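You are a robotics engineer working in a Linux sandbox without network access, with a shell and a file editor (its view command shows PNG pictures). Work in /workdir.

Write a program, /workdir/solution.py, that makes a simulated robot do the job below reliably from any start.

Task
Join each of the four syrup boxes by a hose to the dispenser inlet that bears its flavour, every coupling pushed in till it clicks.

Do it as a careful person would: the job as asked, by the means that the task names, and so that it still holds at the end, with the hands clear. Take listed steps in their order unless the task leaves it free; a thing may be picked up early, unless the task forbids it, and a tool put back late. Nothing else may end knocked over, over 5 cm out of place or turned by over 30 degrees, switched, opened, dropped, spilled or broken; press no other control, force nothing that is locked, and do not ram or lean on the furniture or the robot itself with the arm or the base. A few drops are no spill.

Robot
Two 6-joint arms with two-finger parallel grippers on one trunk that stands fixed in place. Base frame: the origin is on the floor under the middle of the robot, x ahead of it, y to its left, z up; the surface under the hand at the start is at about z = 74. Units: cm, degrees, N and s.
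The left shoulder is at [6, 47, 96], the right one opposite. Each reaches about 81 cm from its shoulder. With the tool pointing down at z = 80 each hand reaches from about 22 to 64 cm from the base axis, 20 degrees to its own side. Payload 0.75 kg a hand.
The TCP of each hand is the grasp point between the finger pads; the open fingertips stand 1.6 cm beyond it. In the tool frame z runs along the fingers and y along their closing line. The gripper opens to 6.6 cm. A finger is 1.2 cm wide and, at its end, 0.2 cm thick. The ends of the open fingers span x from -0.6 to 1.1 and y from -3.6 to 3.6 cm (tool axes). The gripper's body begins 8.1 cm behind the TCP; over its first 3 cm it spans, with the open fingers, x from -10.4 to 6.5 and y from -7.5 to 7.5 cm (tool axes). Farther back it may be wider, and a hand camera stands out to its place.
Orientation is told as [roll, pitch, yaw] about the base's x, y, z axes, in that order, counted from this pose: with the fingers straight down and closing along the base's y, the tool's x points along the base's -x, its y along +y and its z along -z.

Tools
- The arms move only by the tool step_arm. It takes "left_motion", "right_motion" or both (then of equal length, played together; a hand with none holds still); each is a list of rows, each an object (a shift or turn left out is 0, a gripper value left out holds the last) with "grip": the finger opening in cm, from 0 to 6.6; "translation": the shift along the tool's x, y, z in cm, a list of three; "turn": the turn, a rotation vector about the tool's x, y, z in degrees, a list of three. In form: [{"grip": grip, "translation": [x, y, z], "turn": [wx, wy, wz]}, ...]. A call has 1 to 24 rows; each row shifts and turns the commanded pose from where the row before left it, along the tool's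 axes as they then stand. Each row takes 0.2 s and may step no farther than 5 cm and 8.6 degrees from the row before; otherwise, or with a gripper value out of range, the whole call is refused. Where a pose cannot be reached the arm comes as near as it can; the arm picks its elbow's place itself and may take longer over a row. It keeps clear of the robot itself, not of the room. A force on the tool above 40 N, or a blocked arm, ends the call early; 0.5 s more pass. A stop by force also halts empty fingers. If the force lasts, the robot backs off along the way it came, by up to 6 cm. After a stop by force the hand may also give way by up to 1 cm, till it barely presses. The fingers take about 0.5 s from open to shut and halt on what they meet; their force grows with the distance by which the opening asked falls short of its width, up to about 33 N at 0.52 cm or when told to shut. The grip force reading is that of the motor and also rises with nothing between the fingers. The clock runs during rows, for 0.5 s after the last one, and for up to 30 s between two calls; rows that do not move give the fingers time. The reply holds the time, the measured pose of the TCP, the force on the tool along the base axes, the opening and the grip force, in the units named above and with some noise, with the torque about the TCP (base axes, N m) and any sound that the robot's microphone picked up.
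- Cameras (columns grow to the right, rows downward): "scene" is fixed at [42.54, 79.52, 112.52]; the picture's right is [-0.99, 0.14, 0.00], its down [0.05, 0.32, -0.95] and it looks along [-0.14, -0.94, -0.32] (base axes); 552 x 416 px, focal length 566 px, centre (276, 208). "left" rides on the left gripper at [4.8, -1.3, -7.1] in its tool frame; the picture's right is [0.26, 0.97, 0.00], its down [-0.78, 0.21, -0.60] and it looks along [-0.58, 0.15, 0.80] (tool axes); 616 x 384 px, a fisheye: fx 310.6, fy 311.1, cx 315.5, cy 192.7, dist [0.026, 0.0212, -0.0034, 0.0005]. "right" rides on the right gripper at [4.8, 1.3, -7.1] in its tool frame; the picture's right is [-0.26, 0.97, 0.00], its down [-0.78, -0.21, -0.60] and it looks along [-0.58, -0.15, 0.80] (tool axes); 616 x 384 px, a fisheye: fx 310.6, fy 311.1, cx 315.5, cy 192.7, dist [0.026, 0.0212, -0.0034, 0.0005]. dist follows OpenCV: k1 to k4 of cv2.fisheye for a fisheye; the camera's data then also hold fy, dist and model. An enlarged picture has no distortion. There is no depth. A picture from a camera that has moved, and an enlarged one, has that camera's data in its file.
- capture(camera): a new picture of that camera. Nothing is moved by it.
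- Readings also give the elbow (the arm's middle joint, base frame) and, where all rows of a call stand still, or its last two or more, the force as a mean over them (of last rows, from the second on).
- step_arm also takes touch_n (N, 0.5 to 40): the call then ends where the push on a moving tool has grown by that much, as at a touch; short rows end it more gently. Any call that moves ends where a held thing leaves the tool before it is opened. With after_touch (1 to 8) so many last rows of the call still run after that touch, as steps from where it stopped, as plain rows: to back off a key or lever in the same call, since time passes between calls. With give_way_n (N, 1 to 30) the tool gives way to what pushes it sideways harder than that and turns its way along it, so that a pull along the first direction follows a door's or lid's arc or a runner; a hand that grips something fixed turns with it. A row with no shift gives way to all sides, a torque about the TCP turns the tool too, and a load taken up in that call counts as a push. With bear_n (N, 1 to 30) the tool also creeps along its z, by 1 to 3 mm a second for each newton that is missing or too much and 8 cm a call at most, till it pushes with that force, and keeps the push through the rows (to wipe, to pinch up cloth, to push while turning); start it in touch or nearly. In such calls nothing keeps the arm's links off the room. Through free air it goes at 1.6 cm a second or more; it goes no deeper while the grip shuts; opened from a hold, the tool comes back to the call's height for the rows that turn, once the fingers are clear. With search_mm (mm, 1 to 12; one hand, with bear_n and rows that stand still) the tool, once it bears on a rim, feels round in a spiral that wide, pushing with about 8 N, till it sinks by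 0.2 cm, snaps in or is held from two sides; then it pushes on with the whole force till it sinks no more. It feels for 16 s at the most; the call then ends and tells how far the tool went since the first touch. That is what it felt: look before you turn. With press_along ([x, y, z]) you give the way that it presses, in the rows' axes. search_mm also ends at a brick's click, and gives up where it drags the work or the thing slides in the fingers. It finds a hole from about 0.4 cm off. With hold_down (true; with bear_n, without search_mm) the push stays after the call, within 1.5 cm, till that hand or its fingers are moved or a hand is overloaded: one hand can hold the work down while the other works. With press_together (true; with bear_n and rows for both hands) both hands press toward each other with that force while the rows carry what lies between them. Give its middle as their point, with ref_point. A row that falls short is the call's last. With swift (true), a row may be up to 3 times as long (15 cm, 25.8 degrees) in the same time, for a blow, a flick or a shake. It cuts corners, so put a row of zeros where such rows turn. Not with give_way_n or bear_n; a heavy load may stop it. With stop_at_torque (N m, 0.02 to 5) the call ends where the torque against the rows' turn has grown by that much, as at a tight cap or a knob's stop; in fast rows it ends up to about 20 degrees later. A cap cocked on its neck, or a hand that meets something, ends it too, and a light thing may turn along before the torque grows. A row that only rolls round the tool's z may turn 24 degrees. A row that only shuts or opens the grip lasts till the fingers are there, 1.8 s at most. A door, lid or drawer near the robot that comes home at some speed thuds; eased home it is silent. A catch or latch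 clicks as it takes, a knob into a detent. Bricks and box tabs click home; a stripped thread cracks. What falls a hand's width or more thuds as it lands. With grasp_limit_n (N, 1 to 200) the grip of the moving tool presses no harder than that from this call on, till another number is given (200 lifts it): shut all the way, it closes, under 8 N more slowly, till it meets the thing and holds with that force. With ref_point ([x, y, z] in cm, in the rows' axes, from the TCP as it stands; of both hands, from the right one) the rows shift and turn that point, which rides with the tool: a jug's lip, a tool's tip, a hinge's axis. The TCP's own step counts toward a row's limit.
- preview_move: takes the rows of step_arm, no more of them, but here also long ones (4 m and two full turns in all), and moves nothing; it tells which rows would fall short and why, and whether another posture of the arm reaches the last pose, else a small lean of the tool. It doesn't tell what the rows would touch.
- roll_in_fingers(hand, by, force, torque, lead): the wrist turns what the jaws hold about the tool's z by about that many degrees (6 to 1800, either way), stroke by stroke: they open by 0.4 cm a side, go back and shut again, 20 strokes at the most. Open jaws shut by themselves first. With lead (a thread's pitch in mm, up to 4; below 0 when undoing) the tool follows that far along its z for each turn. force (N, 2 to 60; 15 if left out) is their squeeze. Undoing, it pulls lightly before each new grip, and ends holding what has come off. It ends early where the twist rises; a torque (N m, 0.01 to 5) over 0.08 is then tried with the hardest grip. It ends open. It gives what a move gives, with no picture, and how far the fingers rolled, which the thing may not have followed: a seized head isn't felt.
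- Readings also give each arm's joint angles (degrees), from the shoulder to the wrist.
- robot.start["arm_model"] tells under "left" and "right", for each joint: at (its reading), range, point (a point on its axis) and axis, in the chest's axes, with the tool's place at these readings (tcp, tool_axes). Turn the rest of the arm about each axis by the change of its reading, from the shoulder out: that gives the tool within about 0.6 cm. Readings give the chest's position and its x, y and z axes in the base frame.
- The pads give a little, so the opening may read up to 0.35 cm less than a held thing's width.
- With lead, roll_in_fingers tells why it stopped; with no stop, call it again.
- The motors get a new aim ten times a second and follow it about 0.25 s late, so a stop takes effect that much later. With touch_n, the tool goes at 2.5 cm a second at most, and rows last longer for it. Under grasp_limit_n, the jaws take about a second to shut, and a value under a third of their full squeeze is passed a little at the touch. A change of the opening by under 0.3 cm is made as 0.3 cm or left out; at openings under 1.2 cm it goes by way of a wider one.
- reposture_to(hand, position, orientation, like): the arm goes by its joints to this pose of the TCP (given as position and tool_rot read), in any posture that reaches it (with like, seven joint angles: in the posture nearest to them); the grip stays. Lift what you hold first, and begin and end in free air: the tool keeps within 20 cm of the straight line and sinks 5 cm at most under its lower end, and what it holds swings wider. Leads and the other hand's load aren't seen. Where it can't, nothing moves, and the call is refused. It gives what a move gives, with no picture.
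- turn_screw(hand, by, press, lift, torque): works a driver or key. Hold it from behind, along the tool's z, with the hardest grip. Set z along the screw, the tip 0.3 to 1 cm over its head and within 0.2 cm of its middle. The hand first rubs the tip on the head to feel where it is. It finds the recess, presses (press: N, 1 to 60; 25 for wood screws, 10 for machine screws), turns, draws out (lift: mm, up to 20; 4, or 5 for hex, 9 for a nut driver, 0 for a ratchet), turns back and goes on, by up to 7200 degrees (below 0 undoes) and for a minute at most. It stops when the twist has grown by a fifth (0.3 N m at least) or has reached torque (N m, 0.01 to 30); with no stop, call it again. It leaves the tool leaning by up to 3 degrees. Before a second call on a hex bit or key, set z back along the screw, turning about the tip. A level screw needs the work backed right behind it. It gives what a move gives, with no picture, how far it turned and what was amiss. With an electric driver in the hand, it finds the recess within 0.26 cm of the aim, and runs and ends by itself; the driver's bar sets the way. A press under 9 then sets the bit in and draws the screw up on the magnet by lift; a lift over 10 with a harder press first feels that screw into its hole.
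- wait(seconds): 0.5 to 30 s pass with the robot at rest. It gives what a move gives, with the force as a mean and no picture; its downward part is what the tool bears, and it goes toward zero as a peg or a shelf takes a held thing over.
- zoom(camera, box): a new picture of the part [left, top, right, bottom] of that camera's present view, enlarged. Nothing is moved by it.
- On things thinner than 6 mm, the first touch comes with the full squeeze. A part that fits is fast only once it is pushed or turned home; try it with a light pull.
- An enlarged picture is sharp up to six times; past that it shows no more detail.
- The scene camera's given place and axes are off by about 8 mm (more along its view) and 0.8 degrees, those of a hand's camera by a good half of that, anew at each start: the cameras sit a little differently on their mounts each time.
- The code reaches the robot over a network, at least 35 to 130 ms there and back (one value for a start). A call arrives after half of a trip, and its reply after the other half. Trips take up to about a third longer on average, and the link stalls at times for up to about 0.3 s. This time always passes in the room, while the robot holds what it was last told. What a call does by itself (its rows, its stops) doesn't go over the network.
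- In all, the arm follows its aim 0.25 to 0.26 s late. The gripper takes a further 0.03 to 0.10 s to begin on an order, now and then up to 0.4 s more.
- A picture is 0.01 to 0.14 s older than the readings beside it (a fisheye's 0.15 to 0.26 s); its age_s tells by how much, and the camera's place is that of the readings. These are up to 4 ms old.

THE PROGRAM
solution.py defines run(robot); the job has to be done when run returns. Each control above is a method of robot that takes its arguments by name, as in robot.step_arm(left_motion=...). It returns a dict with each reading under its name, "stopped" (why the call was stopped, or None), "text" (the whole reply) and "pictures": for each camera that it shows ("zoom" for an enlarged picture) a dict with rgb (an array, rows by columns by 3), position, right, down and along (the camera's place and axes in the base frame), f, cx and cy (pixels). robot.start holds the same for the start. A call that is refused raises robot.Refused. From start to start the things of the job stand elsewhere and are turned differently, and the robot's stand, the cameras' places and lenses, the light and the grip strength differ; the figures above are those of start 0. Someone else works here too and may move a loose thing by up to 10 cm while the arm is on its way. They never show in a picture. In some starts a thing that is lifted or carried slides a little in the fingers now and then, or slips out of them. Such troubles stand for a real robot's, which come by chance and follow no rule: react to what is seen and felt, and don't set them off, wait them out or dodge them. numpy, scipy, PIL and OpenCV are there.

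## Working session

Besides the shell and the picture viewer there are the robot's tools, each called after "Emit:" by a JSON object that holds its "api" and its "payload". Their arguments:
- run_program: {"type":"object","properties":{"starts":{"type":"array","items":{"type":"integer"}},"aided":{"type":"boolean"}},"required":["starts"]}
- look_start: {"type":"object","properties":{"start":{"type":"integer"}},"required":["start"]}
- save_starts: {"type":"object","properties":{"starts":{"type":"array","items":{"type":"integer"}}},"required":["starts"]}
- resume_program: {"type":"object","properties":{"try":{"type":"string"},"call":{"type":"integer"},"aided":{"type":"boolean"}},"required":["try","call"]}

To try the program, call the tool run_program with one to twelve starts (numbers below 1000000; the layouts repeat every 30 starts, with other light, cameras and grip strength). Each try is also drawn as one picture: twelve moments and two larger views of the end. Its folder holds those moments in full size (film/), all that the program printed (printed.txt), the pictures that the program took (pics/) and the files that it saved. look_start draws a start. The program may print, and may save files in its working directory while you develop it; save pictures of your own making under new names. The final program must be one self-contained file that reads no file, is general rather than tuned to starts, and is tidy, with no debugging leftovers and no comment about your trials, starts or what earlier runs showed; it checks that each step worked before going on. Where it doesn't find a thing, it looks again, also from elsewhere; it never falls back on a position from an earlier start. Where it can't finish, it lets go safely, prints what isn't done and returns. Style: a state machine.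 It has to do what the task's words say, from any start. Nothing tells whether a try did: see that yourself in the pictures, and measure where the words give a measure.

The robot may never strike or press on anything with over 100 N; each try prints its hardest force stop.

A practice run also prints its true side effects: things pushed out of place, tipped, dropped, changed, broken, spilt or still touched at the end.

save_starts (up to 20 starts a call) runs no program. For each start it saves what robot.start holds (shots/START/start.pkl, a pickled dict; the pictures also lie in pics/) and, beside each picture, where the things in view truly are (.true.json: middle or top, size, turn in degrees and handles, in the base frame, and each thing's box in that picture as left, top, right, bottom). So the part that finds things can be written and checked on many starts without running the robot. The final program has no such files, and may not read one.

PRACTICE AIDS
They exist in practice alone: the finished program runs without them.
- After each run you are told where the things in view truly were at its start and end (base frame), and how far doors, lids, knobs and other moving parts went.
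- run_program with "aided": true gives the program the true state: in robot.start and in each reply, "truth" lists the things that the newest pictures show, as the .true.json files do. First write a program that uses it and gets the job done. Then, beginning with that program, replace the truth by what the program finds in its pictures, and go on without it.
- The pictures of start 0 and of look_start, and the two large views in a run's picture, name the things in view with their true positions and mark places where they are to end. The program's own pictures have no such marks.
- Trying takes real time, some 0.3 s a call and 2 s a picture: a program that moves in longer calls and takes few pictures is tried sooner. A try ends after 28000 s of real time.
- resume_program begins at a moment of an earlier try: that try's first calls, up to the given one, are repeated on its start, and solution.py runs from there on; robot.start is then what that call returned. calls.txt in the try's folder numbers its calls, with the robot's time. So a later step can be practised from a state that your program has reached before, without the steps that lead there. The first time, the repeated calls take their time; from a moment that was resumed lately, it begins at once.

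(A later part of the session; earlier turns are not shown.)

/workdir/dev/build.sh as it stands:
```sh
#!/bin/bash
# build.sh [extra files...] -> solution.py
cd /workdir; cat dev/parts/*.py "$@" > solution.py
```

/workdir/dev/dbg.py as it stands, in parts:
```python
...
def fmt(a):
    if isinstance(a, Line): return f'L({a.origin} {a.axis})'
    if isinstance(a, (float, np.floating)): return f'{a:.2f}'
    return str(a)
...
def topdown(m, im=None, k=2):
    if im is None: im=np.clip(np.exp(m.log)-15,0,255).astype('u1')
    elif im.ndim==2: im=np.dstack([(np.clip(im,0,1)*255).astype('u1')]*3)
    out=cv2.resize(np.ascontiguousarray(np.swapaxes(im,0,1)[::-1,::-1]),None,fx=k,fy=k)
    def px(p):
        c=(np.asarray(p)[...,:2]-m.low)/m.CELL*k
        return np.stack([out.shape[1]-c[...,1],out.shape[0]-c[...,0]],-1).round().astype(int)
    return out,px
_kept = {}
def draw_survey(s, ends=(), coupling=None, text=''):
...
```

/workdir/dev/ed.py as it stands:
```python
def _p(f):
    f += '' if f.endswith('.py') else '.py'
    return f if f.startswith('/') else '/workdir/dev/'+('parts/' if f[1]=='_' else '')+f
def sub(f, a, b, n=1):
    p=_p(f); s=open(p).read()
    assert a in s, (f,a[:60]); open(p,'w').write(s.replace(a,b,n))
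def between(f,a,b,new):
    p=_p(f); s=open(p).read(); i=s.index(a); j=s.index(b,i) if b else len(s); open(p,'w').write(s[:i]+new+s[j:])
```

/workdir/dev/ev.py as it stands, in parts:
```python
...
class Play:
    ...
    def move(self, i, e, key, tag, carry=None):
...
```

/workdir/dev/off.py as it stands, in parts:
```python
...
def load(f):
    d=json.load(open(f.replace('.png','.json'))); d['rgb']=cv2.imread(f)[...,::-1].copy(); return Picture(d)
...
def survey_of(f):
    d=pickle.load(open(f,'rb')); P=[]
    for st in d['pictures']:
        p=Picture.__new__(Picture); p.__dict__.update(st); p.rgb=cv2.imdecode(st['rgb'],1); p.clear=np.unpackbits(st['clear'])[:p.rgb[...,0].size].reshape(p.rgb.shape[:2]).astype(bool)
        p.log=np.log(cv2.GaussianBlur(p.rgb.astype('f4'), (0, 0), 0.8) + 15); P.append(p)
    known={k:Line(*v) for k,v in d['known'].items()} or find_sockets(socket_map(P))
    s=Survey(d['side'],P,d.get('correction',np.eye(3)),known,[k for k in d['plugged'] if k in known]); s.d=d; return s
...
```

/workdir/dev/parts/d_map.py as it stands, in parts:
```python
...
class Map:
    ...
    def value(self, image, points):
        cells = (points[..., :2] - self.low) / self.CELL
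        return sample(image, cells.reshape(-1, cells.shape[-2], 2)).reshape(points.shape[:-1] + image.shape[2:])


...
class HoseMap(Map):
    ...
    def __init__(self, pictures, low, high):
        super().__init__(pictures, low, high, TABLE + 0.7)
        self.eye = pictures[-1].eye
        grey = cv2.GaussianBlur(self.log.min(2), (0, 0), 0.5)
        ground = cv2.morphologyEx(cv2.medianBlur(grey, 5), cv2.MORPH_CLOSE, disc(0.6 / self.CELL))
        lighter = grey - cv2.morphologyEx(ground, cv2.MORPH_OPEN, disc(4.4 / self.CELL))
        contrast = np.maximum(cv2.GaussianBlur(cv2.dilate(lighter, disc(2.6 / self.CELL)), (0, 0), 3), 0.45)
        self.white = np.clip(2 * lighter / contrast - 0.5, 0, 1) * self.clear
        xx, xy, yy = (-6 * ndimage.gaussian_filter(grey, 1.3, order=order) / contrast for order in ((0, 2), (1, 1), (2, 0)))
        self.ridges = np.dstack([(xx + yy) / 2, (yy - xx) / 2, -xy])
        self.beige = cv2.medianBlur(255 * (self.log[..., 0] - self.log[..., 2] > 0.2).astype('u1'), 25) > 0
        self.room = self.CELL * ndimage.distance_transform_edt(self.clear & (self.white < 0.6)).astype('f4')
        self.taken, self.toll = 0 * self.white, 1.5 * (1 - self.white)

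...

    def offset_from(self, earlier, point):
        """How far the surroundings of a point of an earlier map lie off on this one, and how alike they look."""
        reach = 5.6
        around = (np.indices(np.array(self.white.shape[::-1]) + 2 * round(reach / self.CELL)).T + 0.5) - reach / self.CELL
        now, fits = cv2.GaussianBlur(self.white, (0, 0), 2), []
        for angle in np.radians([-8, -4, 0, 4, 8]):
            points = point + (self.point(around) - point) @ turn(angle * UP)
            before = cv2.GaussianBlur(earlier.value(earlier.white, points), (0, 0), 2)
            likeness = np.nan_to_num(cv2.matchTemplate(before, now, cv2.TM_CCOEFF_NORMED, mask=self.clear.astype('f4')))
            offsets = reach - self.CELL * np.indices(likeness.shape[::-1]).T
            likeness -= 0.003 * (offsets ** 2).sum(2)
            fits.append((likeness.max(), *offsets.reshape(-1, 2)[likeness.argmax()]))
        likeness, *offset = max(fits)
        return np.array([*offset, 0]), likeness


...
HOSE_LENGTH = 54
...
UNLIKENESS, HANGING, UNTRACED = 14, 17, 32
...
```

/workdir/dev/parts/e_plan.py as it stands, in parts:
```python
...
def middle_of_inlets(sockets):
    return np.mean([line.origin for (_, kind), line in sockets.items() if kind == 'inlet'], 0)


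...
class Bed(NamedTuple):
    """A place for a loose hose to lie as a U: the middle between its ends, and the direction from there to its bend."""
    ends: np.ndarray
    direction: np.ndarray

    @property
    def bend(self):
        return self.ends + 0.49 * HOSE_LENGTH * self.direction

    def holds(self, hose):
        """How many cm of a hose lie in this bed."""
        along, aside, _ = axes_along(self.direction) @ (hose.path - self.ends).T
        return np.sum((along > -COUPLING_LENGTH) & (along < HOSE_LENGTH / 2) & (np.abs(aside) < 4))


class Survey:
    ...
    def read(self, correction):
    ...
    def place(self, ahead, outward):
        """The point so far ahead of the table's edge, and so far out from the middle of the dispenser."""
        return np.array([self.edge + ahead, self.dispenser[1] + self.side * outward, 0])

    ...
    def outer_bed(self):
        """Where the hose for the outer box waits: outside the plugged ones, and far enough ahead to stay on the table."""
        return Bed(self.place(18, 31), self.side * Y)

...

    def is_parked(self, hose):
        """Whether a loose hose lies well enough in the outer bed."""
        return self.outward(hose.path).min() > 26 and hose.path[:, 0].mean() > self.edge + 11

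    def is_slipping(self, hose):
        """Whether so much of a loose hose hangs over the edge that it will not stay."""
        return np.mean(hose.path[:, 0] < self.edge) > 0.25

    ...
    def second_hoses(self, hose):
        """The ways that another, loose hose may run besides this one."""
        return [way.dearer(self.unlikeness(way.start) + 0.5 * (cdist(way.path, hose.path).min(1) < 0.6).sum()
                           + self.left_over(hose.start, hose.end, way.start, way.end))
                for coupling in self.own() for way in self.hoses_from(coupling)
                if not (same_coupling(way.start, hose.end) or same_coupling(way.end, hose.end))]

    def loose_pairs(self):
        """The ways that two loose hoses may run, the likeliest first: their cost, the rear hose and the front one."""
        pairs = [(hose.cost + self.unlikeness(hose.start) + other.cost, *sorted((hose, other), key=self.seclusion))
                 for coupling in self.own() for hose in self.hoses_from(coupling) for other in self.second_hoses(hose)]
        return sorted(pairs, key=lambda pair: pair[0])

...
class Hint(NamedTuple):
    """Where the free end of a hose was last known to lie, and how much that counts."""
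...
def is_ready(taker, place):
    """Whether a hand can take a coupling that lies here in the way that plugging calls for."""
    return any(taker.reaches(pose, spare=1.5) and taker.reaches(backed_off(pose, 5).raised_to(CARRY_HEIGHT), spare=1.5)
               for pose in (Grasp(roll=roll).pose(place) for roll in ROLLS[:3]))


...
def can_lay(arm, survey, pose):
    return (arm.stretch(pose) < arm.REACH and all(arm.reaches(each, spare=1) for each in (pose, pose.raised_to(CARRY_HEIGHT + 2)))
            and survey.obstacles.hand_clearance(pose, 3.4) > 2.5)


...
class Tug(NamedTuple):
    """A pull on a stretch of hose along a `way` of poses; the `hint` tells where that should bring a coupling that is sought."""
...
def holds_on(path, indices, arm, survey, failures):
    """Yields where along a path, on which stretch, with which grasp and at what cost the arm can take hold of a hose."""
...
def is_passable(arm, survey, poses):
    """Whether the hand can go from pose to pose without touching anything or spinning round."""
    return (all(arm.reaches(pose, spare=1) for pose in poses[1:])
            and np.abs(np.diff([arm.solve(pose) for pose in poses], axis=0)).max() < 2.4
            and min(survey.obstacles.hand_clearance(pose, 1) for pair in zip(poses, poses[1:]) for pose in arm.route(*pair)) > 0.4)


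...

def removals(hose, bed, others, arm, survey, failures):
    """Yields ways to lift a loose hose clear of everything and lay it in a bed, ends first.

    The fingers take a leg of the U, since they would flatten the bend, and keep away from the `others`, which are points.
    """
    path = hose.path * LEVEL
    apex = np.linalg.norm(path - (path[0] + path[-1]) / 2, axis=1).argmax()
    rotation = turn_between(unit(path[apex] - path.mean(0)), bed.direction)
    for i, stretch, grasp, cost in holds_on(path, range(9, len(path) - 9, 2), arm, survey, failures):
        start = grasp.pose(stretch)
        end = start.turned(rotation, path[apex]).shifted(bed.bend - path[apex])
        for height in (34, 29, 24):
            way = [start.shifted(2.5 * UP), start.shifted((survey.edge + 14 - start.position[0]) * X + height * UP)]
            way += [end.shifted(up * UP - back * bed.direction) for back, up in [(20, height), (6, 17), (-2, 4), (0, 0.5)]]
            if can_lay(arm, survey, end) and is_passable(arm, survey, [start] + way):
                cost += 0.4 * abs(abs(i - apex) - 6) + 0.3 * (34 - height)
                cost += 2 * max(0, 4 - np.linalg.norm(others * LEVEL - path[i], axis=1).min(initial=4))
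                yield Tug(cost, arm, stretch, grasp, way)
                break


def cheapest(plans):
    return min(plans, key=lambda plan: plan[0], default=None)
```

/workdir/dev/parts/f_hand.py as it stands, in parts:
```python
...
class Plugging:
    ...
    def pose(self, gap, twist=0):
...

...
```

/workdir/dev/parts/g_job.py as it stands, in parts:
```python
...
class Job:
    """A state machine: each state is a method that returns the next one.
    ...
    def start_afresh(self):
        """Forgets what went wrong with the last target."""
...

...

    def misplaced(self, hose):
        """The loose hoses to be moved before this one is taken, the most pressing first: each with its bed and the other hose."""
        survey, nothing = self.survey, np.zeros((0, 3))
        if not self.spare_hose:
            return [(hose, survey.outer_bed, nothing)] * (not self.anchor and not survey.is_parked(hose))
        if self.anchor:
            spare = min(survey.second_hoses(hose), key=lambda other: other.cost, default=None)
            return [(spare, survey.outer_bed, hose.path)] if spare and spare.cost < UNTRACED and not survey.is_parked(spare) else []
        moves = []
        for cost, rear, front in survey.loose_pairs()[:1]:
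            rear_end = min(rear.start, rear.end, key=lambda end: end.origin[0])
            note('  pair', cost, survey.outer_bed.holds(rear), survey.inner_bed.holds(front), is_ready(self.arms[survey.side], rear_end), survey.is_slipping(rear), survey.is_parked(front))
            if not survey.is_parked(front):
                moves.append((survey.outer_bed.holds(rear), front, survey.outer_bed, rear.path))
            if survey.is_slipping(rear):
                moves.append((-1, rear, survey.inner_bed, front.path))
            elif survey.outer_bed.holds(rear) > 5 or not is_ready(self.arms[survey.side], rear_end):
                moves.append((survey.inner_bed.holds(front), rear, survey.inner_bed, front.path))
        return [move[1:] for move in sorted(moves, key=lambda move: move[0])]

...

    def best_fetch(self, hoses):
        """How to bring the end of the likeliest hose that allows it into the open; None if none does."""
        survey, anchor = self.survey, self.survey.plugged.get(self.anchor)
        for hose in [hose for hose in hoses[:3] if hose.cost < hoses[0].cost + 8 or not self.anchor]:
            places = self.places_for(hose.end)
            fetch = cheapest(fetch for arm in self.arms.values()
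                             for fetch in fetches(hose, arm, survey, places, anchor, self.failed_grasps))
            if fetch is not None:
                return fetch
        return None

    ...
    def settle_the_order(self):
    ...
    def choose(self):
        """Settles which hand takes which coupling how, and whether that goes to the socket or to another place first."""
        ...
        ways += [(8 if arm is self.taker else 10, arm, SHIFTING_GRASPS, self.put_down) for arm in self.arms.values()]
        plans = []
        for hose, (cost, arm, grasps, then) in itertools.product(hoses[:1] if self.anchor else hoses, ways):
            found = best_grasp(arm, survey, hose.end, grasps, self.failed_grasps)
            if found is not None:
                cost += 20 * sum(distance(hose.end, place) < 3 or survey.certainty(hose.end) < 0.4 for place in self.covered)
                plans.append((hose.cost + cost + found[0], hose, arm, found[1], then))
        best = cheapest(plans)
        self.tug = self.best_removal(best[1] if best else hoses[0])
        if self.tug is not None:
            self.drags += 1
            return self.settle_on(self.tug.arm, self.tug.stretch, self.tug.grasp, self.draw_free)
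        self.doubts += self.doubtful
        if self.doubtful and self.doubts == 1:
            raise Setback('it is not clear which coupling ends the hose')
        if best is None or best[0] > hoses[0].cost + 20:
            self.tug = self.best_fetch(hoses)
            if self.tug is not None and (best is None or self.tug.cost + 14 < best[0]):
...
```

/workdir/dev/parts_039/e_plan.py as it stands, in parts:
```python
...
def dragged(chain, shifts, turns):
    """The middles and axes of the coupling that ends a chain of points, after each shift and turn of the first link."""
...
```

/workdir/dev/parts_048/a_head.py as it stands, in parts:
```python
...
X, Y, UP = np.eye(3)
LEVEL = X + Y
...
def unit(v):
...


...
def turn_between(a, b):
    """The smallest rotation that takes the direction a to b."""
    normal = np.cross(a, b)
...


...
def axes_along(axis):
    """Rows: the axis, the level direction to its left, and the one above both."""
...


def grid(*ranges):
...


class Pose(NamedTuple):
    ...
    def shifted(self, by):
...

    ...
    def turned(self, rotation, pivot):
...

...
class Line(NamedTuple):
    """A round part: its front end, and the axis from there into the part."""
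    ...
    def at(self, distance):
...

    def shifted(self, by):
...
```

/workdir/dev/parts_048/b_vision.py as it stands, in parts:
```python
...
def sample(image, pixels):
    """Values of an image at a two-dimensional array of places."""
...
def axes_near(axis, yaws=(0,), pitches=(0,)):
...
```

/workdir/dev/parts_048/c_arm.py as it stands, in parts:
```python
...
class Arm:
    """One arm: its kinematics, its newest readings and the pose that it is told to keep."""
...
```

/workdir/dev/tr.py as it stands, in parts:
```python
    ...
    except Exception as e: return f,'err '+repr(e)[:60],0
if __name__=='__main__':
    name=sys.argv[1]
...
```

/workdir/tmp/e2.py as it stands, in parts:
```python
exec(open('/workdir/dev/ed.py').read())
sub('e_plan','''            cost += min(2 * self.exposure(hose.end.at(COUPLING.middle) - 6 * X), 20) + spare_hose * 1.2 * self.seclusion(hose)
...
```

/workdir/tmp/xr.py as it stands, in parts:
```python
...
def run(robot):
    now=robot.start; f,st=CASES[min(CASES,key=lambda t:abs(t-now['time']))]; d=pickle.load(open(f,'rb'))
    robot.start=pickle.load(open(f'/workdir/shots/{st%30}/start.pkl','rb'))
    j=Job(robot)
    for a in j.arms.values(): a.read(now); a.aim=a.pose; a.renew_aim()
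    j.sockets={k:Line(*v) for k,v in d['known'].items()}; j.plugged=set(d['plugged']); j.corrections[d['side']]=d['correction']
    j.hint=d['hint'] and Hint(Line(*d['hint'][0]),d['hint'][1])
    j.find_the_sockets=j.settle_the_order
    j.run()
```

View /workdir/tmp/v.png

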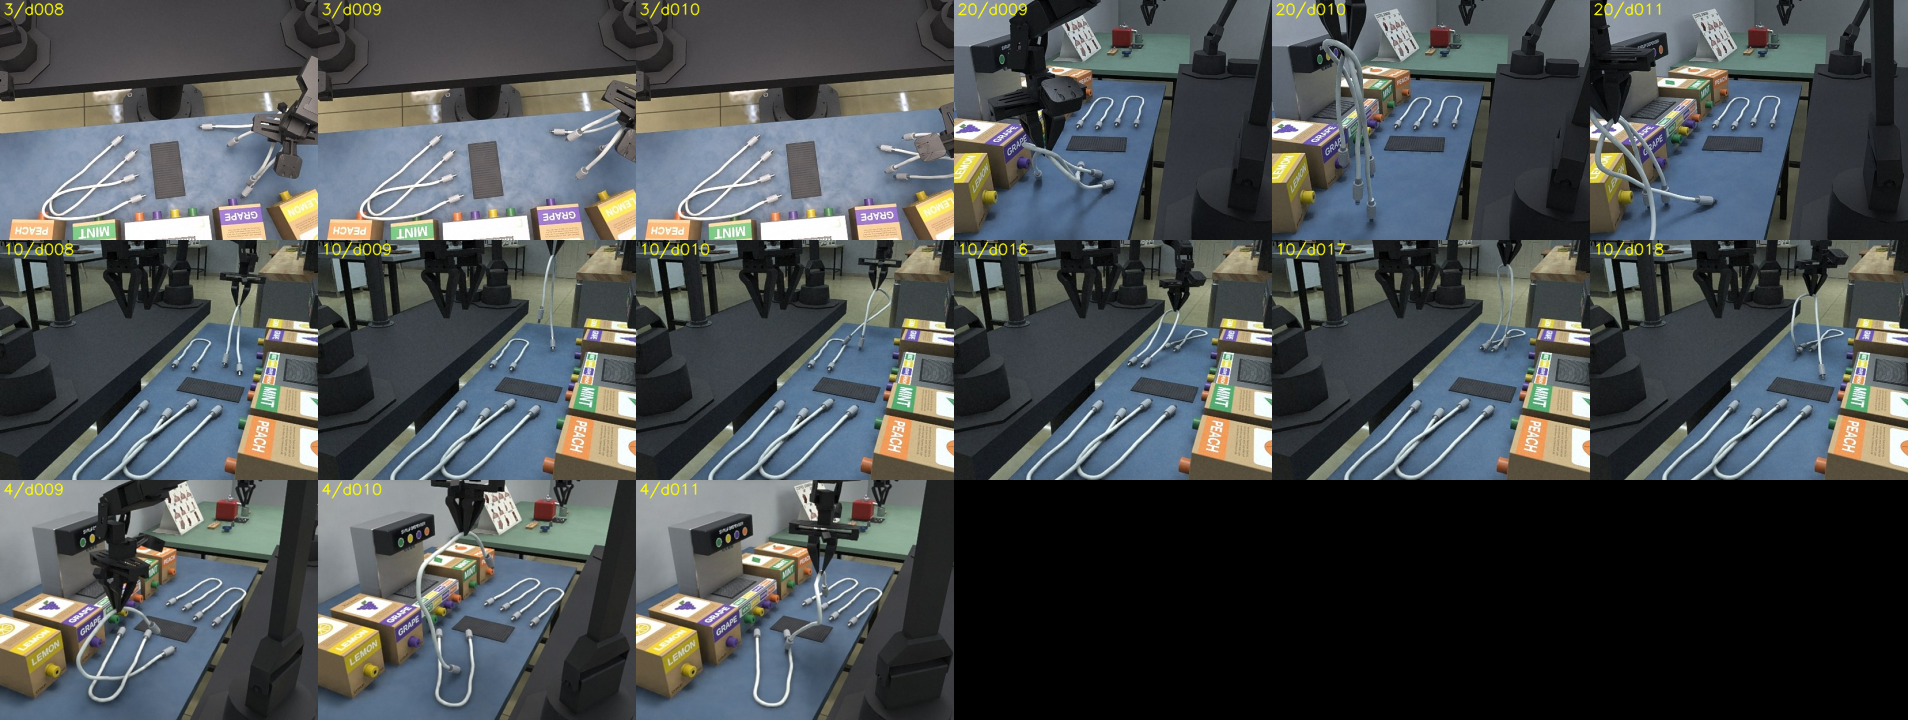

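```bash
cd /workdir; export OMP_NUM_THREADS=1 OPENBLAS_NUM_THREADS=1; cat > tmp/ou.py <<'E'
exec(open('/workdir/dev/off.py').read())
from multiprocessing import Pool
note=lambda *a:None
def one(f):
    s=survey_of(f); P=s.loose_pairs()[:1]
    if not P: return None
    _,a,b=P[0]
    if cdist(a.path,b.path).min()>0.9: return None
    return f,a.path,b.path,s.map.log,s.map.low
fs=['049_start3/s003','049_start3/s011','049_start3/s019','049_start3/s029','049_start4/s004','049_start4/s012','049_start10/s021','049_start20/s004','049_start20/s012','049_start23/s003','049_start23/s011']
for d in sorted(glob.glob('/workdir/runs/0[234]*')):
    n=int(d.split('start')[1])%30
    if n in (1,3,4,6,9,10,12,13,14,16,20,21,22,23,27) and d[-12:-9].strip('/_s')!='' and int(d.split('/')[-1][:3]) in (29,43,44,45,48):
        for f in sorted(glob.glob(d+'/s*.pkl'))[:7]:
            x=pickle.load(open(f,'rb')); side=x['side']; mid=middle_of_inlets({k:Line(*v) for k,v in x['known'].items()})[1]
            if not any(k[1]=='box' and side*(x['known'][k][0][1]-mid)>0 for k in x['plugged']) and not any(o.startswith(d[14:]) and pickle.load(open('/workdir/runs/'+o+'.pkl','rb'))['side']==side for o in fs): fs.append(f[14:-4])
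print(len(fs))
with Pool(2) as P: R=[r for r in P.map(one,['/workdir/runs/'+f+'.pkl' for f in fs]) if r]
pickle.dump(R,open('/workdir/tmp/ou.pkl','wb')); print(len(R))
E
timeout 570 python3 tmp/ou.py
```

```text
61
40
```

```bash
cd /workdir; export OMP_NUM_THREADS=1 OPENBLAS_NUM_THREADS=1; cat > tmp/ou2.py <<'E'
exec(open('/workdir/dev/off.py').read())
R=pickle.load(open('/workdir/tmp/ou.pkl','rb')); T=[]
def crossings(a,b):
    da,db=np.diff(a,axis=0)[:,None,:2],np.diff(b,axis=0)[None,:,:2]; w=b[None,:-1,:2]-a[:-1,None,:2]
    cr=lambda u,v:u[...,0]*v[...,1]-u[...,1]*v[...,0]
    t,u=cr(w,db)/(cr(da,db)+1e-9),cr(w,da)/(cr(da,db)+1e-9)
    return [(a[i]+t[i,j]*(a[i+1]-a[i]),a[i+1]-a[i],b[j+1]-b[j]) for i,j in np.argwhere((t>=0)&(t<1)&(u>=0)&(u<1))]
for f,a,b,log,low in R:
    grey=log.min(2); val=lambda im,p:sample(im,((p[...,:2]-low)/0.2).reshape(-1,p.shape[-2],2)).reshape(p.shape[:-1]+im.shape[2:])
    for p,u,v in crossings(a,b):
        def dip(u):
            best=9
            for ax in axes_near(u,(-8,0,8)):
                g=val(grey,(p+grid(np.arange(-.5,.51,.1),np.arange(-1.2,1.21,.15),[0])[:,[1,0,2]]@axes_along(ax)).reshape(11,-1,3))
                best=min(best,-g.min(1).max())
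            return -best
        s=dip(u)-dip(v)
        pts=p+np.dstack([*np.meshgrid(np.linspace(-2.6,2.6,104),np.linspace(-2.6,2.6,104)),np.zeros((104,104))])
        im=np.exp(val(log,pts))-15; im=np.clip((im-0.35*im.max())/(0.65*im.max())*255,0,255).astype('u1').copy()
        w=(u if s>0 else v)[:2]; c=np.array([52,52]); cv2.line(im,(c+34*w).astype(int),(c+50*w).astype(int),(255,0,0),2)
        cv2.putText(im,f"{f.split('_start')[1].split('/')[0]} {abs(s):.2f}",(1,11),0,.4,(255,255,0),1); T.append(im)
n=16; T=T[:80]; T+=[0*T[0]]*(-len(T)%n); print(len(T))
cv2.imwrite('/workdir/tmp/v.png',np.vstack([np.hstack(T[i:i+n]) for i in range(0,len(T),n)])[...,::-1])
E
python3 tmp/ou2.py
```

```text
80
```

View /workdir/tmp/v.png

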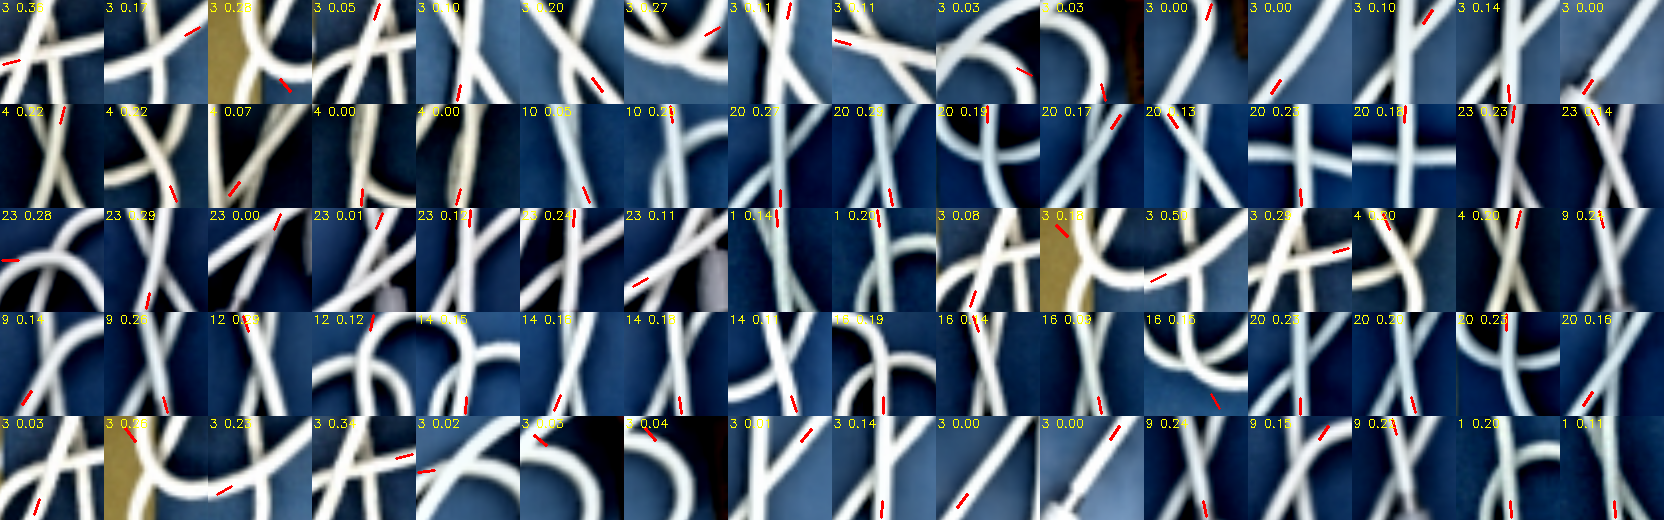

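```bash
cd /workdir; export OMP_NUM_THREADS=1 OPENBLAS_NUM_THREADS=1; python3 - <<'E'
s=open('/workdir/tmp/ou2.py').read()
s=s[:s.index("        pts=p+")].replace("    for p,u,v in crossings(a,b):","    out=[]\n    for p,u,v in crossings(a,b):")+"""        ia,ib=np.linalg.norm(a-p,axis=1).argmin(),np.linalg.norm(b-p,axis=1).argmin()
        if abs(s)>0.06: out.append(f"{'R' if s>0 else 'F'}({ia-len(a)//2},{ib-len(b)//2})")
    n=int(f.split('start')[1].split('/')[0])%30
    T.append((n,'L' if a[:,1].mean()>low[1]+42-10 and low[1]>-40 else 'R',f[14:17]+f[-8:-4],' '.join(out)))
for t in sorted(T): print(*t)
"""
exec(s)
E
```

```text
1 R 029s090 R(-17,7) R(-11,-1)
1 R 044s057 R(9,-1) R(16,-9)
3 L 029s003 R(-14,7) F(-7,-1) F(7,-7) F(14,8)
3 L 043s003 F(-7,-1) F(8,-7) F(14,8)
3 L 049s003 F(-15,-9) F(-9,6) F(6,1)
3 L 049s011 R(-19,19) F(-7,-13) R(1,-6) R(10,9)
3 L 049s019 R(-24,-14)
3 R 043s064 F(15,18)
3 R 049s029 F(16,17) F(16,17)
4 L 029s094 R(5,-2) F(14,11)
4 L 044s060 F(-15,-10) R(-6,4)
4 L 045s026 F(-15,-11) R(-7,3)
4 L 049s004 F(-15,9) R(-6,-4)
4 L 049s012 R(-21,-14)
6 R 029s093 
6 R 043s045 
9 R 029s003 F(-15,-25) R(4,-15) F(14,24)
9 R 043s003 F(-17,24) R(-6,-15) F(12,-25)
10 R 044s058 R(10,-3)
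10 R 048s033 
10 R 049s021 R(-12,1)
12 R 043s003 F(-11,-13) F(-1,-5)
12 R 044s003 F(-10,11) F(-1,3)
13 R 045s022 F(4,-4) R(12,-12)
13 R 048s028 R(-14,-13) F(-6,-4)
14 L 043s049 R(-20,-15) R(-9,5)
14 L 048s027 R(-20,-15) R(-8,4)
14 R 043s003 R(3,-3) R(9,-9)
14 R 048s003 R(-11,-10) R(-5,-3)
16 L 043s049 R(-14,-14) F(0,-2)
16 L 048s033 F(-1,-2) R(12,-14)
16 R 043s003 R(3,-2) F(13,-12)
16 R 048s003 F(-14,-12) R(-4,-2)
20 L 043s047 R(-21,-20) R(-11,9) R(6,0) F(14,-11)
20 L 048s093 F(-15,-10) R(-7,0) R(10,9) R(20,-20)
20 L 049s004 R(-21,18) R(-11,-11) R(6,-2) F(14,9)
20 L 049s012 F(-24,16) R(-10,-10) R(8,-17)
22 R 048s003 F(0,-10)
23 R 049s003 R(-21,18) F(-11,-12) F(5,-3) R(14,8)
23 R 049s011 F(-8,-19) F(13,-27) R(-21,22)
```

```bash
cd /workdir; export OMP_NUM_THREADS=1 OPENBLAS_NUM_THREADS=1; python3 - <<'E'
exec(open('/workdir/dev/ed.py').read())
sub('d_map','''        grey = cv2.GaussianBlur(self.log.min(2), (0, 0), 0.5)
''','''        self.grey = self.log.min(2)
        grey = cv2.GaussianBlur(self.grey, (0, 0), 0.5)
''')
sub('d_map','''    def offset_from(''','''    def shade(self, path, i):
        """How dark a hose gets around this point of its path, as it does where another lies on it."""
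        offsets = grid([0], np.arange(-0.5, 0.51, 0.1), [0])[:, None] + grid(np.arange(-1.2, 1.21, 0.15), [0], [0])
        return -max(self.value(self.grey, path[i] + offsets @ axes_along(axis)).min(1).max()
                    for axis in axes_near(unit(path[i + 1] - path[i - 1]), (-8, 0, 8)))

    def crossings(self, path, other):
        """The index on either path of each place where they meet, and whether the first may be the lower one there."""
        gaps = cdist(path[1:-1], other[1:-1])
        meetings = np.argwhere((gaps < 0.9) & (gaps == ndimage.minimum_filter(gaps, 7))) + 1
        return [(i, j, self.shade(path, i) > self.shade(other, j) - 0.04) for i, j in meetings]

    def offset_from(''')
between('e_plan','def removals','def cheapest','''def dragging(start, end, bed):
    """The way on which a hose is dragged into a bed, bend first."""
    return [end.shifted(up * UP - back * bed.direction) for back, up in [(8, 5), (-2, 5), (0, 0.5)]]


def lifting(start, end, bed, height, survey):
    """The way on which a hose is lifted clear of everything and laid in a bed, each of its ends coming down on its own side."""
    left = axes_along(bed.direction)[1]
    across = left * np.sign(left @ (bed.bend - end.position))
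    top = start.shifted((survey.edge + 14 - start.position[0]) * X + height * UP)
    return [top] + [end.shifted(up * UP - back * bed.direction + aside * across) for back, up, aside in
                    [(22, height, 8), (17, height - 8, 8), (7, 14, -2), (-2, 4, 0), (0, 0.5, 0)]]


def removals(hose, bed, other, lifted, arm, survey, failures):
    """Yields ways to bring a loose hose into a bed, `lifted` or else dragged.

    The fingers take a leg of its U, since they would flatten the bend. They keep away from the `other` hose, most of all
    from where that lies on this one and would ride along.
    """
    path = hose.path * LEVEL
    apex = np.linalg.norm(path - (path[0] + path[-1]) / 2, axis=1).argmax()
    rotation = turn_between(unit(path[apex] - path.mean(0)), bed.direction)
    # A hose that is dragged broadside is held nearer its ends, or they would swing back.
    lever = 6 if lifted else 8 + 8 * unit((bed.ends + bed.bend) / 2 - path.mean(0))[0] ** 2
    burdens = [(i, 1 - abs(j - HOSE_LENGTH / 2) / 35) for i, j, lower in survey.map.crossings(hose.path, other.path) if lower] if other else []
    for i, stretch, grasp, cost in holds_on(path, range(7, len(path) - 7, 2), arm, survey, failures):
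        cost += 0.4 * abs(abs(i - apex) - lever) + sum(weight * (2 + 8 * np.exp(-((i - at) / 12) ** 2)) for at, weight in burdens)
        cost += 2 * max(0, 4 - cdist(other.path * LEVEL, path[[i]]).min()) if other else 0
        start = grasp.pose(stretch)
        for rank, (ahead, height) in enumerate([(0, 34), (0, 29), (-2, 32), (2, 32), (0, 24), (-4, 27), (4, 27)]):
            end = start.turned(rotation, path[apex]).shifted(bed.bend + ahead * X - path[apex])
            way = [start.shifted(2.5 * UP)] + (lifting(start, end, bed, height, survey) if lifted else dragging(start, end, bed))
            if can_lay(arm, survey, end) and is_passable(arm, survey, [start] + way):
                yield Tug(cost + 0.5 * rank, arm, stretch, grasp, way)
                break


''')
sub('e_plan','def dragging(start, end, bed)','def dragging(end, bed)'); sub('e_plan','dragging(start, end, bed))','dragging(end, bed))')
between('e_plan','    @property\n    def outer_bed','    def is_parked','''    def outer_bed(self, hose):
        """Where this hose is to wait for the outer box: outside the plugged ones, and far enough ahead to stay on the table."""
        return Bed(self.place(18, 31), unit(self.side * Y + np.clip(hose.path[:, 0].mean() - self.edge - 18, -4, 2) / 26 * X))

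    def inner_bed(self):
        """Where the hose for the inner box is taken from: behind the other, yet with its ends within reach."""
        ends = self.place(max(9, Arm.TRUNK_FRONT + 14.5 - self.edge), 12)
        return Bed(ends, unit(self.place(8, 38) - ends))

''')
between('g_job','    def misplaced','    def best_fetch','''    def moves_for_pair(self, rear, front):
        """The moves that may come next to part two loose hoses."""
        survey = self.survey
        inner, outer = survey.inner_bed(), survey.outer_bed(front)
        rear_end = min(rear.start, rear.end, key=lambda end: end.origin[0])
        tangled = bool(survey.map.crossings(rear.path, front.path))
        note('  pair', outer.holds(rear), inner.holds(front), is_ready(self.arms[survey.side], rear_end), survey.is_slipping(rear), survey.is_parked(front), survey.map.crossings(rear.path, front.path))
        if survey.is_slipping(rear) and not tangled:
            return [Move(rear, inner, front, lifted=True)]
        moves = []
        if tangled or not survey.is_parked(front):
            moves += [Move(front, outer, rear, lifted=tangled)]
        if tangled or outer.holds(rear) > 8 or not is_ready(self.arms[survey.side], rear_end):
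            moves += [Move(rear, inner, front, lifted=True)]
        if tangled and not survey.is_parked(front):
            moves += [Move(rear, survey.outer_bed(rear), front, lifted=True), Move(front, inner, rear, lifted=True)]
        return moves

    def moves_before(self, hose):
        """The moves of loose hoses of which one is called for before this hose is taken."""
        survey = self.survey
        if self.spare_hose and not self.anchor:
            return [move for _, *pair in survey.loose_pairs()[:1] for move in self.moves_for_pair(*pair)]
        if self.spare_hose:
            return [Move(spare, survey.outer_bed(spare), hose) for spare in sorted(survey.second_hoses(hose), key=lambda way: way.cost)[:1]
                    if spare.cost < UNTRACED and not survey.is_parked(spare)]
        return [] if self.anchor or survey.is_parked(hose) else [Move(hose, survey.outer_bed(hose))]

    def best_removal(self, hose):
        """How to make the best of the moves that are called for; None if there is none, or no way."""
        moves = [move for move in self.moves_before(hose) if len(move.hose.path) > 0.7 * HOSE_LENGTH and self.drags < 4]
        return cheapest(tug for move in moves for tug in removals(move, self.arms[self.survey.side], self.survey, self.failed_grasps))

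''')
sub('e_plan','''def removals(hose, bed, other, lifted, arm, survey, failures):
    """Yields ways to bring a loose hose into a bed, `lifted` or else dragged.

    The fingers take a leg of its U, since they would flatten the bend. They keep away from the `other` hose, most of all
    from where that lies on this one and would ride along.
    """
    path = hose.path * LEVEL
''','''class Move(NamedTuple):
    """A loose hose is to be dragged or `lifted` into a bed, past an `other` one."""
    hose: Hose
    bed: Bed
    other: Hose = None
    lifted: bool = False


def removals(move, arm, survey, failures):
    """Yields ways to make a move.

    The fingers take a leg of the hose's U, since they would flatten the bend. They keep away from the other hose, most of all
    from where that lies on this one and would ride along.
    """
    hose, bed, other, lifted = move
    path = hose.path * LEVEL
''')
sub('e_plan','''cost += 2 * max(0, 4 - cdist(other.path * LEVEL, path[[i]]).min()) if other else 0''','''cost += 2 * max(0, 4 - cdist(other.path * LEVEL, path[[i]]).min()) + 0.15 * bed.holds(other) if other else 0''')
E
cat > tmp/arr.py <<'E'

_choose = Job.choose
def _ch(self):
    s = self.survey; hard = any(m.lifted for m in self.moves_before(None))
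    nxt = _choose(self) if hard or self.drags else None
    if nxt is not None and self.after_pick == self.draw_free: return nxt
    self.order.remove(self.target); self.order = [k for k in self.order[:1] if k[1] == 'box']; self.start_afresh()
    if not self.order: return None
    return self.look
_ch.__name__ = 'choose'; Job.choose = _ch
E
cat > dev/oc.py <<'E'
"""oc.py RUN:N ... : runs choose offline on saved surveys and draws the plans"""
exec(open('/workdir/dev/off.py').read())
from multiprocessing import Pool
def job_of(f):
    d=pickle.load(open(f,'rb')); st=int(f.split('_start')[1].split('/')[0])
    j=Job(types.SimpleNamespace(start=pickle.load(open(f'/workdir/shots/{st%30}/start.pkl','rb'))))
    j.use=lambda arm:setattr(j,'arm',arm); j.survey=survey_of(f); j.sockets=j.survey.sockets; j.plugged=set(d['plugged']); j.settle_the_order(); j.target=d['target']
    j.hint=d['hint'] and Hint(Line(*d['hint'][0]),d['hint'][1]); return j
def one(a):
    global note
    run,n=a.split(':'); out=[a]; note=lambda *x:out.append(' '.join(fmt(y) for y in x)[:170]) if x[0].strip() in SHOW else None
    j=job_of(f"/workdir/runs/{run.replace('s','_start')}/s{int(n):03d}.pkl"); j.doubts=1; t=time.process_time()
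    try: j.choose()
    except Setback as e: out.append(str(e))
    im=draw_survey(j.survey,_kept.get('ends',()),j.coupling,f"{a} {j.arm and j.arm.name} {j.after_pick and j.after_pick.__name__}")
    if j.grasp and j.grasp.on_hose:
        px=topdown(j.survey.map,k=1.5)[1]; u=j.tug; cv2.polylines(im,[px([u.stretch.at(3.1)]+[p.position for p in u.way])],False,(0,255,255),2); out.append(f'tug {u.cost:.1f} top {max(p.position[2] for p in u.way)-74:.0f}')
    print(*out,f'{time.process_time()-t:.0f}s',flush=True); return im[60:]
SHOW=os.environ.get('SHOW','pair ends').split()
if __name__=='__main__':
    with Pool(2) as P: T=P.map(one,sys.argv[1:])
    T=[cv2.resize(t,(470,260),interpolation=cv2.INTER_AREA) for t in T]; n=min(4,len(T)); T+=[0*T[0]]*(-len(T)%n)
    cv2.imwrite('/workdir/tmp/v.png',np.vstack([np.hstack(T[i:i+n]) for i in range(0,len(T),n)])[...,::-1])
E
SHOW=x python3 dev/oc.py 049s3:3 049s3:29 049s4:4 049s10:3 049s10:21 049s20:4 049s23:3 043s9:3 048s43:28 048s46:3 048s46:33 048s44:3
```

```text
049s3:3 tug 4.5 top 36 12s
049s4:4 tug 5.6 top 31 20s
049s10:3 tug 0.8 top 7 6s
049s3:29 tug 12.9 top 31 20s
049s10:21 tug 5.3 top 36 14s
049s23:3 tug 7.2 top 36 18s
049s20:4 tug 4.1 top 36 21s
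043s9:3 tug 4.0 top 36 25s
048s43:28 tug 7.1 top 36 23s
048s46:33 tug 8.0 top 31 26s
048s46:3 tug 5.2 top 29 20s
048s44:3 tug 1.4 top 31 22s
```

View /workdir/tmp/v.png

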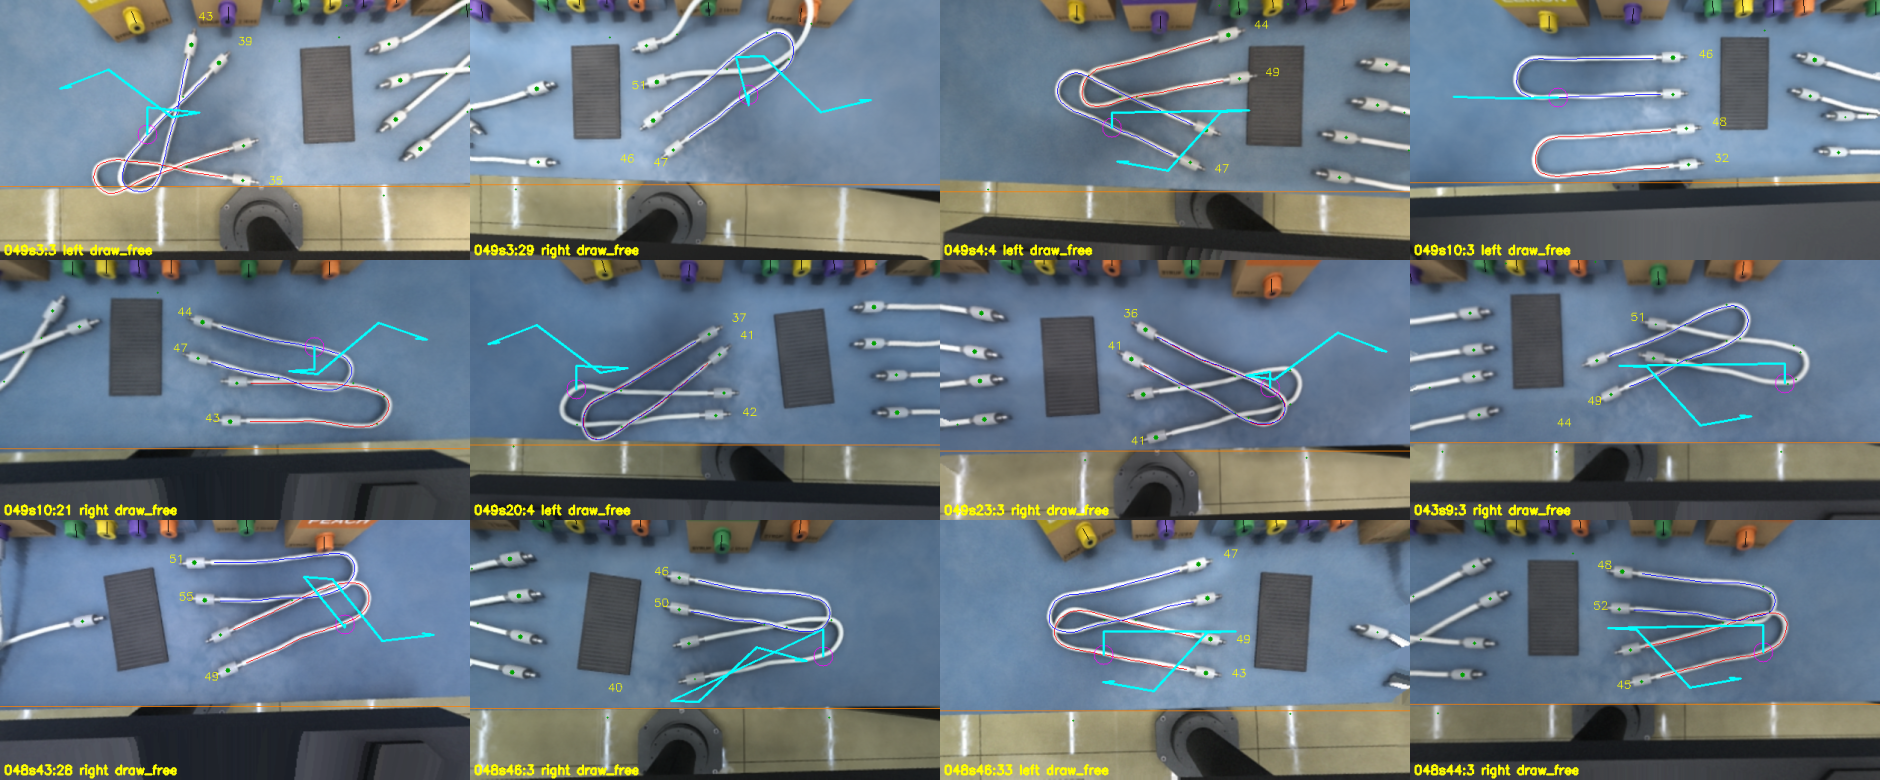

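```bash
cd /workdir; export OMP_NUM_THREADS=1 OPENBLAS_NUM_THREADS=1; python3 - <<'E'
exec(open('/workdir/dev/ed.py').read())
between('e_plan','def dragging','def cheapest','''class Move(NamedTuple):
    """A loose hose is to be dragged or `lifted` into a bed, past an `other` one."""
    hose: Hose
    bed: Bed
    other: Hose = None
    lifted: bool = False

    @property
    def apex(self):
        path = self.hose.path
        return np.linalg.norm(path - (path[0] + path[-1]) / 2, axis=1).argmax()

    def holds(self, arm, survey, failures):
        """Yields the cost, the stretch and the grasp of the holds that would do.

        The fingers take a leg of the hose's U, since they would flatten the bend. They keep away from the other hose, most of
        all from where that lies on this one and would ride along.
        """
        path, other = self.hose.path, self.other
        # A hose that is dragged broadside is held nearer its ends, or they would swing back.
        lever = 6 if self.lifted else 8 + 8 * unit(LEVEL * ((self.bed.ends + self.bed.bend) / 2 - path.mean(0)))[0] ** 2
        crossings = survey.map.crossings(path, other.path) if other else []
        for i, stretch, grasp, cost in holds_on(path, range(7, len(path) - 7, 2), arm, survey, failures):
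            cost += 0.4 * abs(abs(i - self.apex) - lever)
            cost += sum(lower * (1 - abs(j - HOSE_LENGTH / 2) / 35) * (2 + 8 * np.exp(-((i - at) / 12) ** 2)) for at, j, lower in crossings)
            cost += 2 * max(0, 4 - cdist(other.path, path[[i]]).min()) + 0.15 * self.bed.holds(other) if other else 0
            yield cost, stretch, grasp

    def ways(self, start, survey):
        """Yields the ways on which the hand may go from this pose, the best first.

        A lifted hose is swung aside as it comes down, so that each of its ends lands on its own side.
        """
        bed, apex = self.bed, self.hose.path[self.apex] * LEVEL
        laid = start.turned(turn_between(unit(apex - self.hose.path.mean(0) * LEVEL), bed.direction), apex).shifted(bed.bend - apex)
        left = axes_along(bed.direction)[1]
        across = left * np.sign(left @ (bed.bend - laid.position))
        for ahead, height in [(0, 34), (0, 29), (2, 32), (-2, 32), (0, 24), (-4, 27), (4, 27)]:
            way = [start.shifted(2.5 * UP)]
            way += [start.shifted((survey.edge + 14 - start.position[0]) * X + height * UP)] * self.lifted
            landing = [(22, 8, height), (17, 8, height - 8), (7, -2, 14)] if self.lifted else [(8, 0, 5)]
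            yield way + [laid.shifted(ahead * X - back * bed.direction + aside * across + up * UP)
                         for back, aside, up in landing + [(-2, 0, 4.5), (0, 0, 0.5)]]


def best_removal(moves, arm, survey, failures):
    """The best tug that makes one of these moves, or None."""
    holds = [(*hold, move) for move in moves if len(move.hose.path) > 0.7 * HOSE_LENGTH for hold in move.holds(arm, survey, failures)]
    best = None
    for cost, stretch, grasp, move in sorted(holds, key=lambda hold: hold[0]):
        start = grasp.pose(stretch)
        for rank, way in enumerate(move.ways(start, survey)):
            if best and best.cost <= cost + 0.5 * rank:
                break
            if (min(pose.position[0] for pose in way[1:]) > survey.edge + 2 and can_lay(arm, survey, way[-1])
                    and is_passable(arm, survey, [start] + way)):
                best = Tug(cost + 0.5 * rank, arm, stretch, grasp, way)
    return best


''')
between('g_job','    def best_removal','    def best_fetch','')
sub('g_job','''        self.tug = self.best_removal(best[1] if best else hoses[0])
''','''        moves = self.moves_before(best[1] if best else hoses[0]) if self.drags < 4 else []
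        self.tug = best_removal(moves, self.arms[survey.side], survey, self.failed_grasps)
''')
E
SHOW=x python3 dev/oc.py 049s4:4 049s20:4 048s46:3 048s46:33; dev/build.sh dev/dbg.py tmp/arr.py
```

```text
049s20:4 tug 4.1 top 36 6s
049s4:4 tug 5.6 top 31 9s
048s46:3 tug 7.7 top 31 7s
048s46:33 tug 8.0 top 31 7s
```

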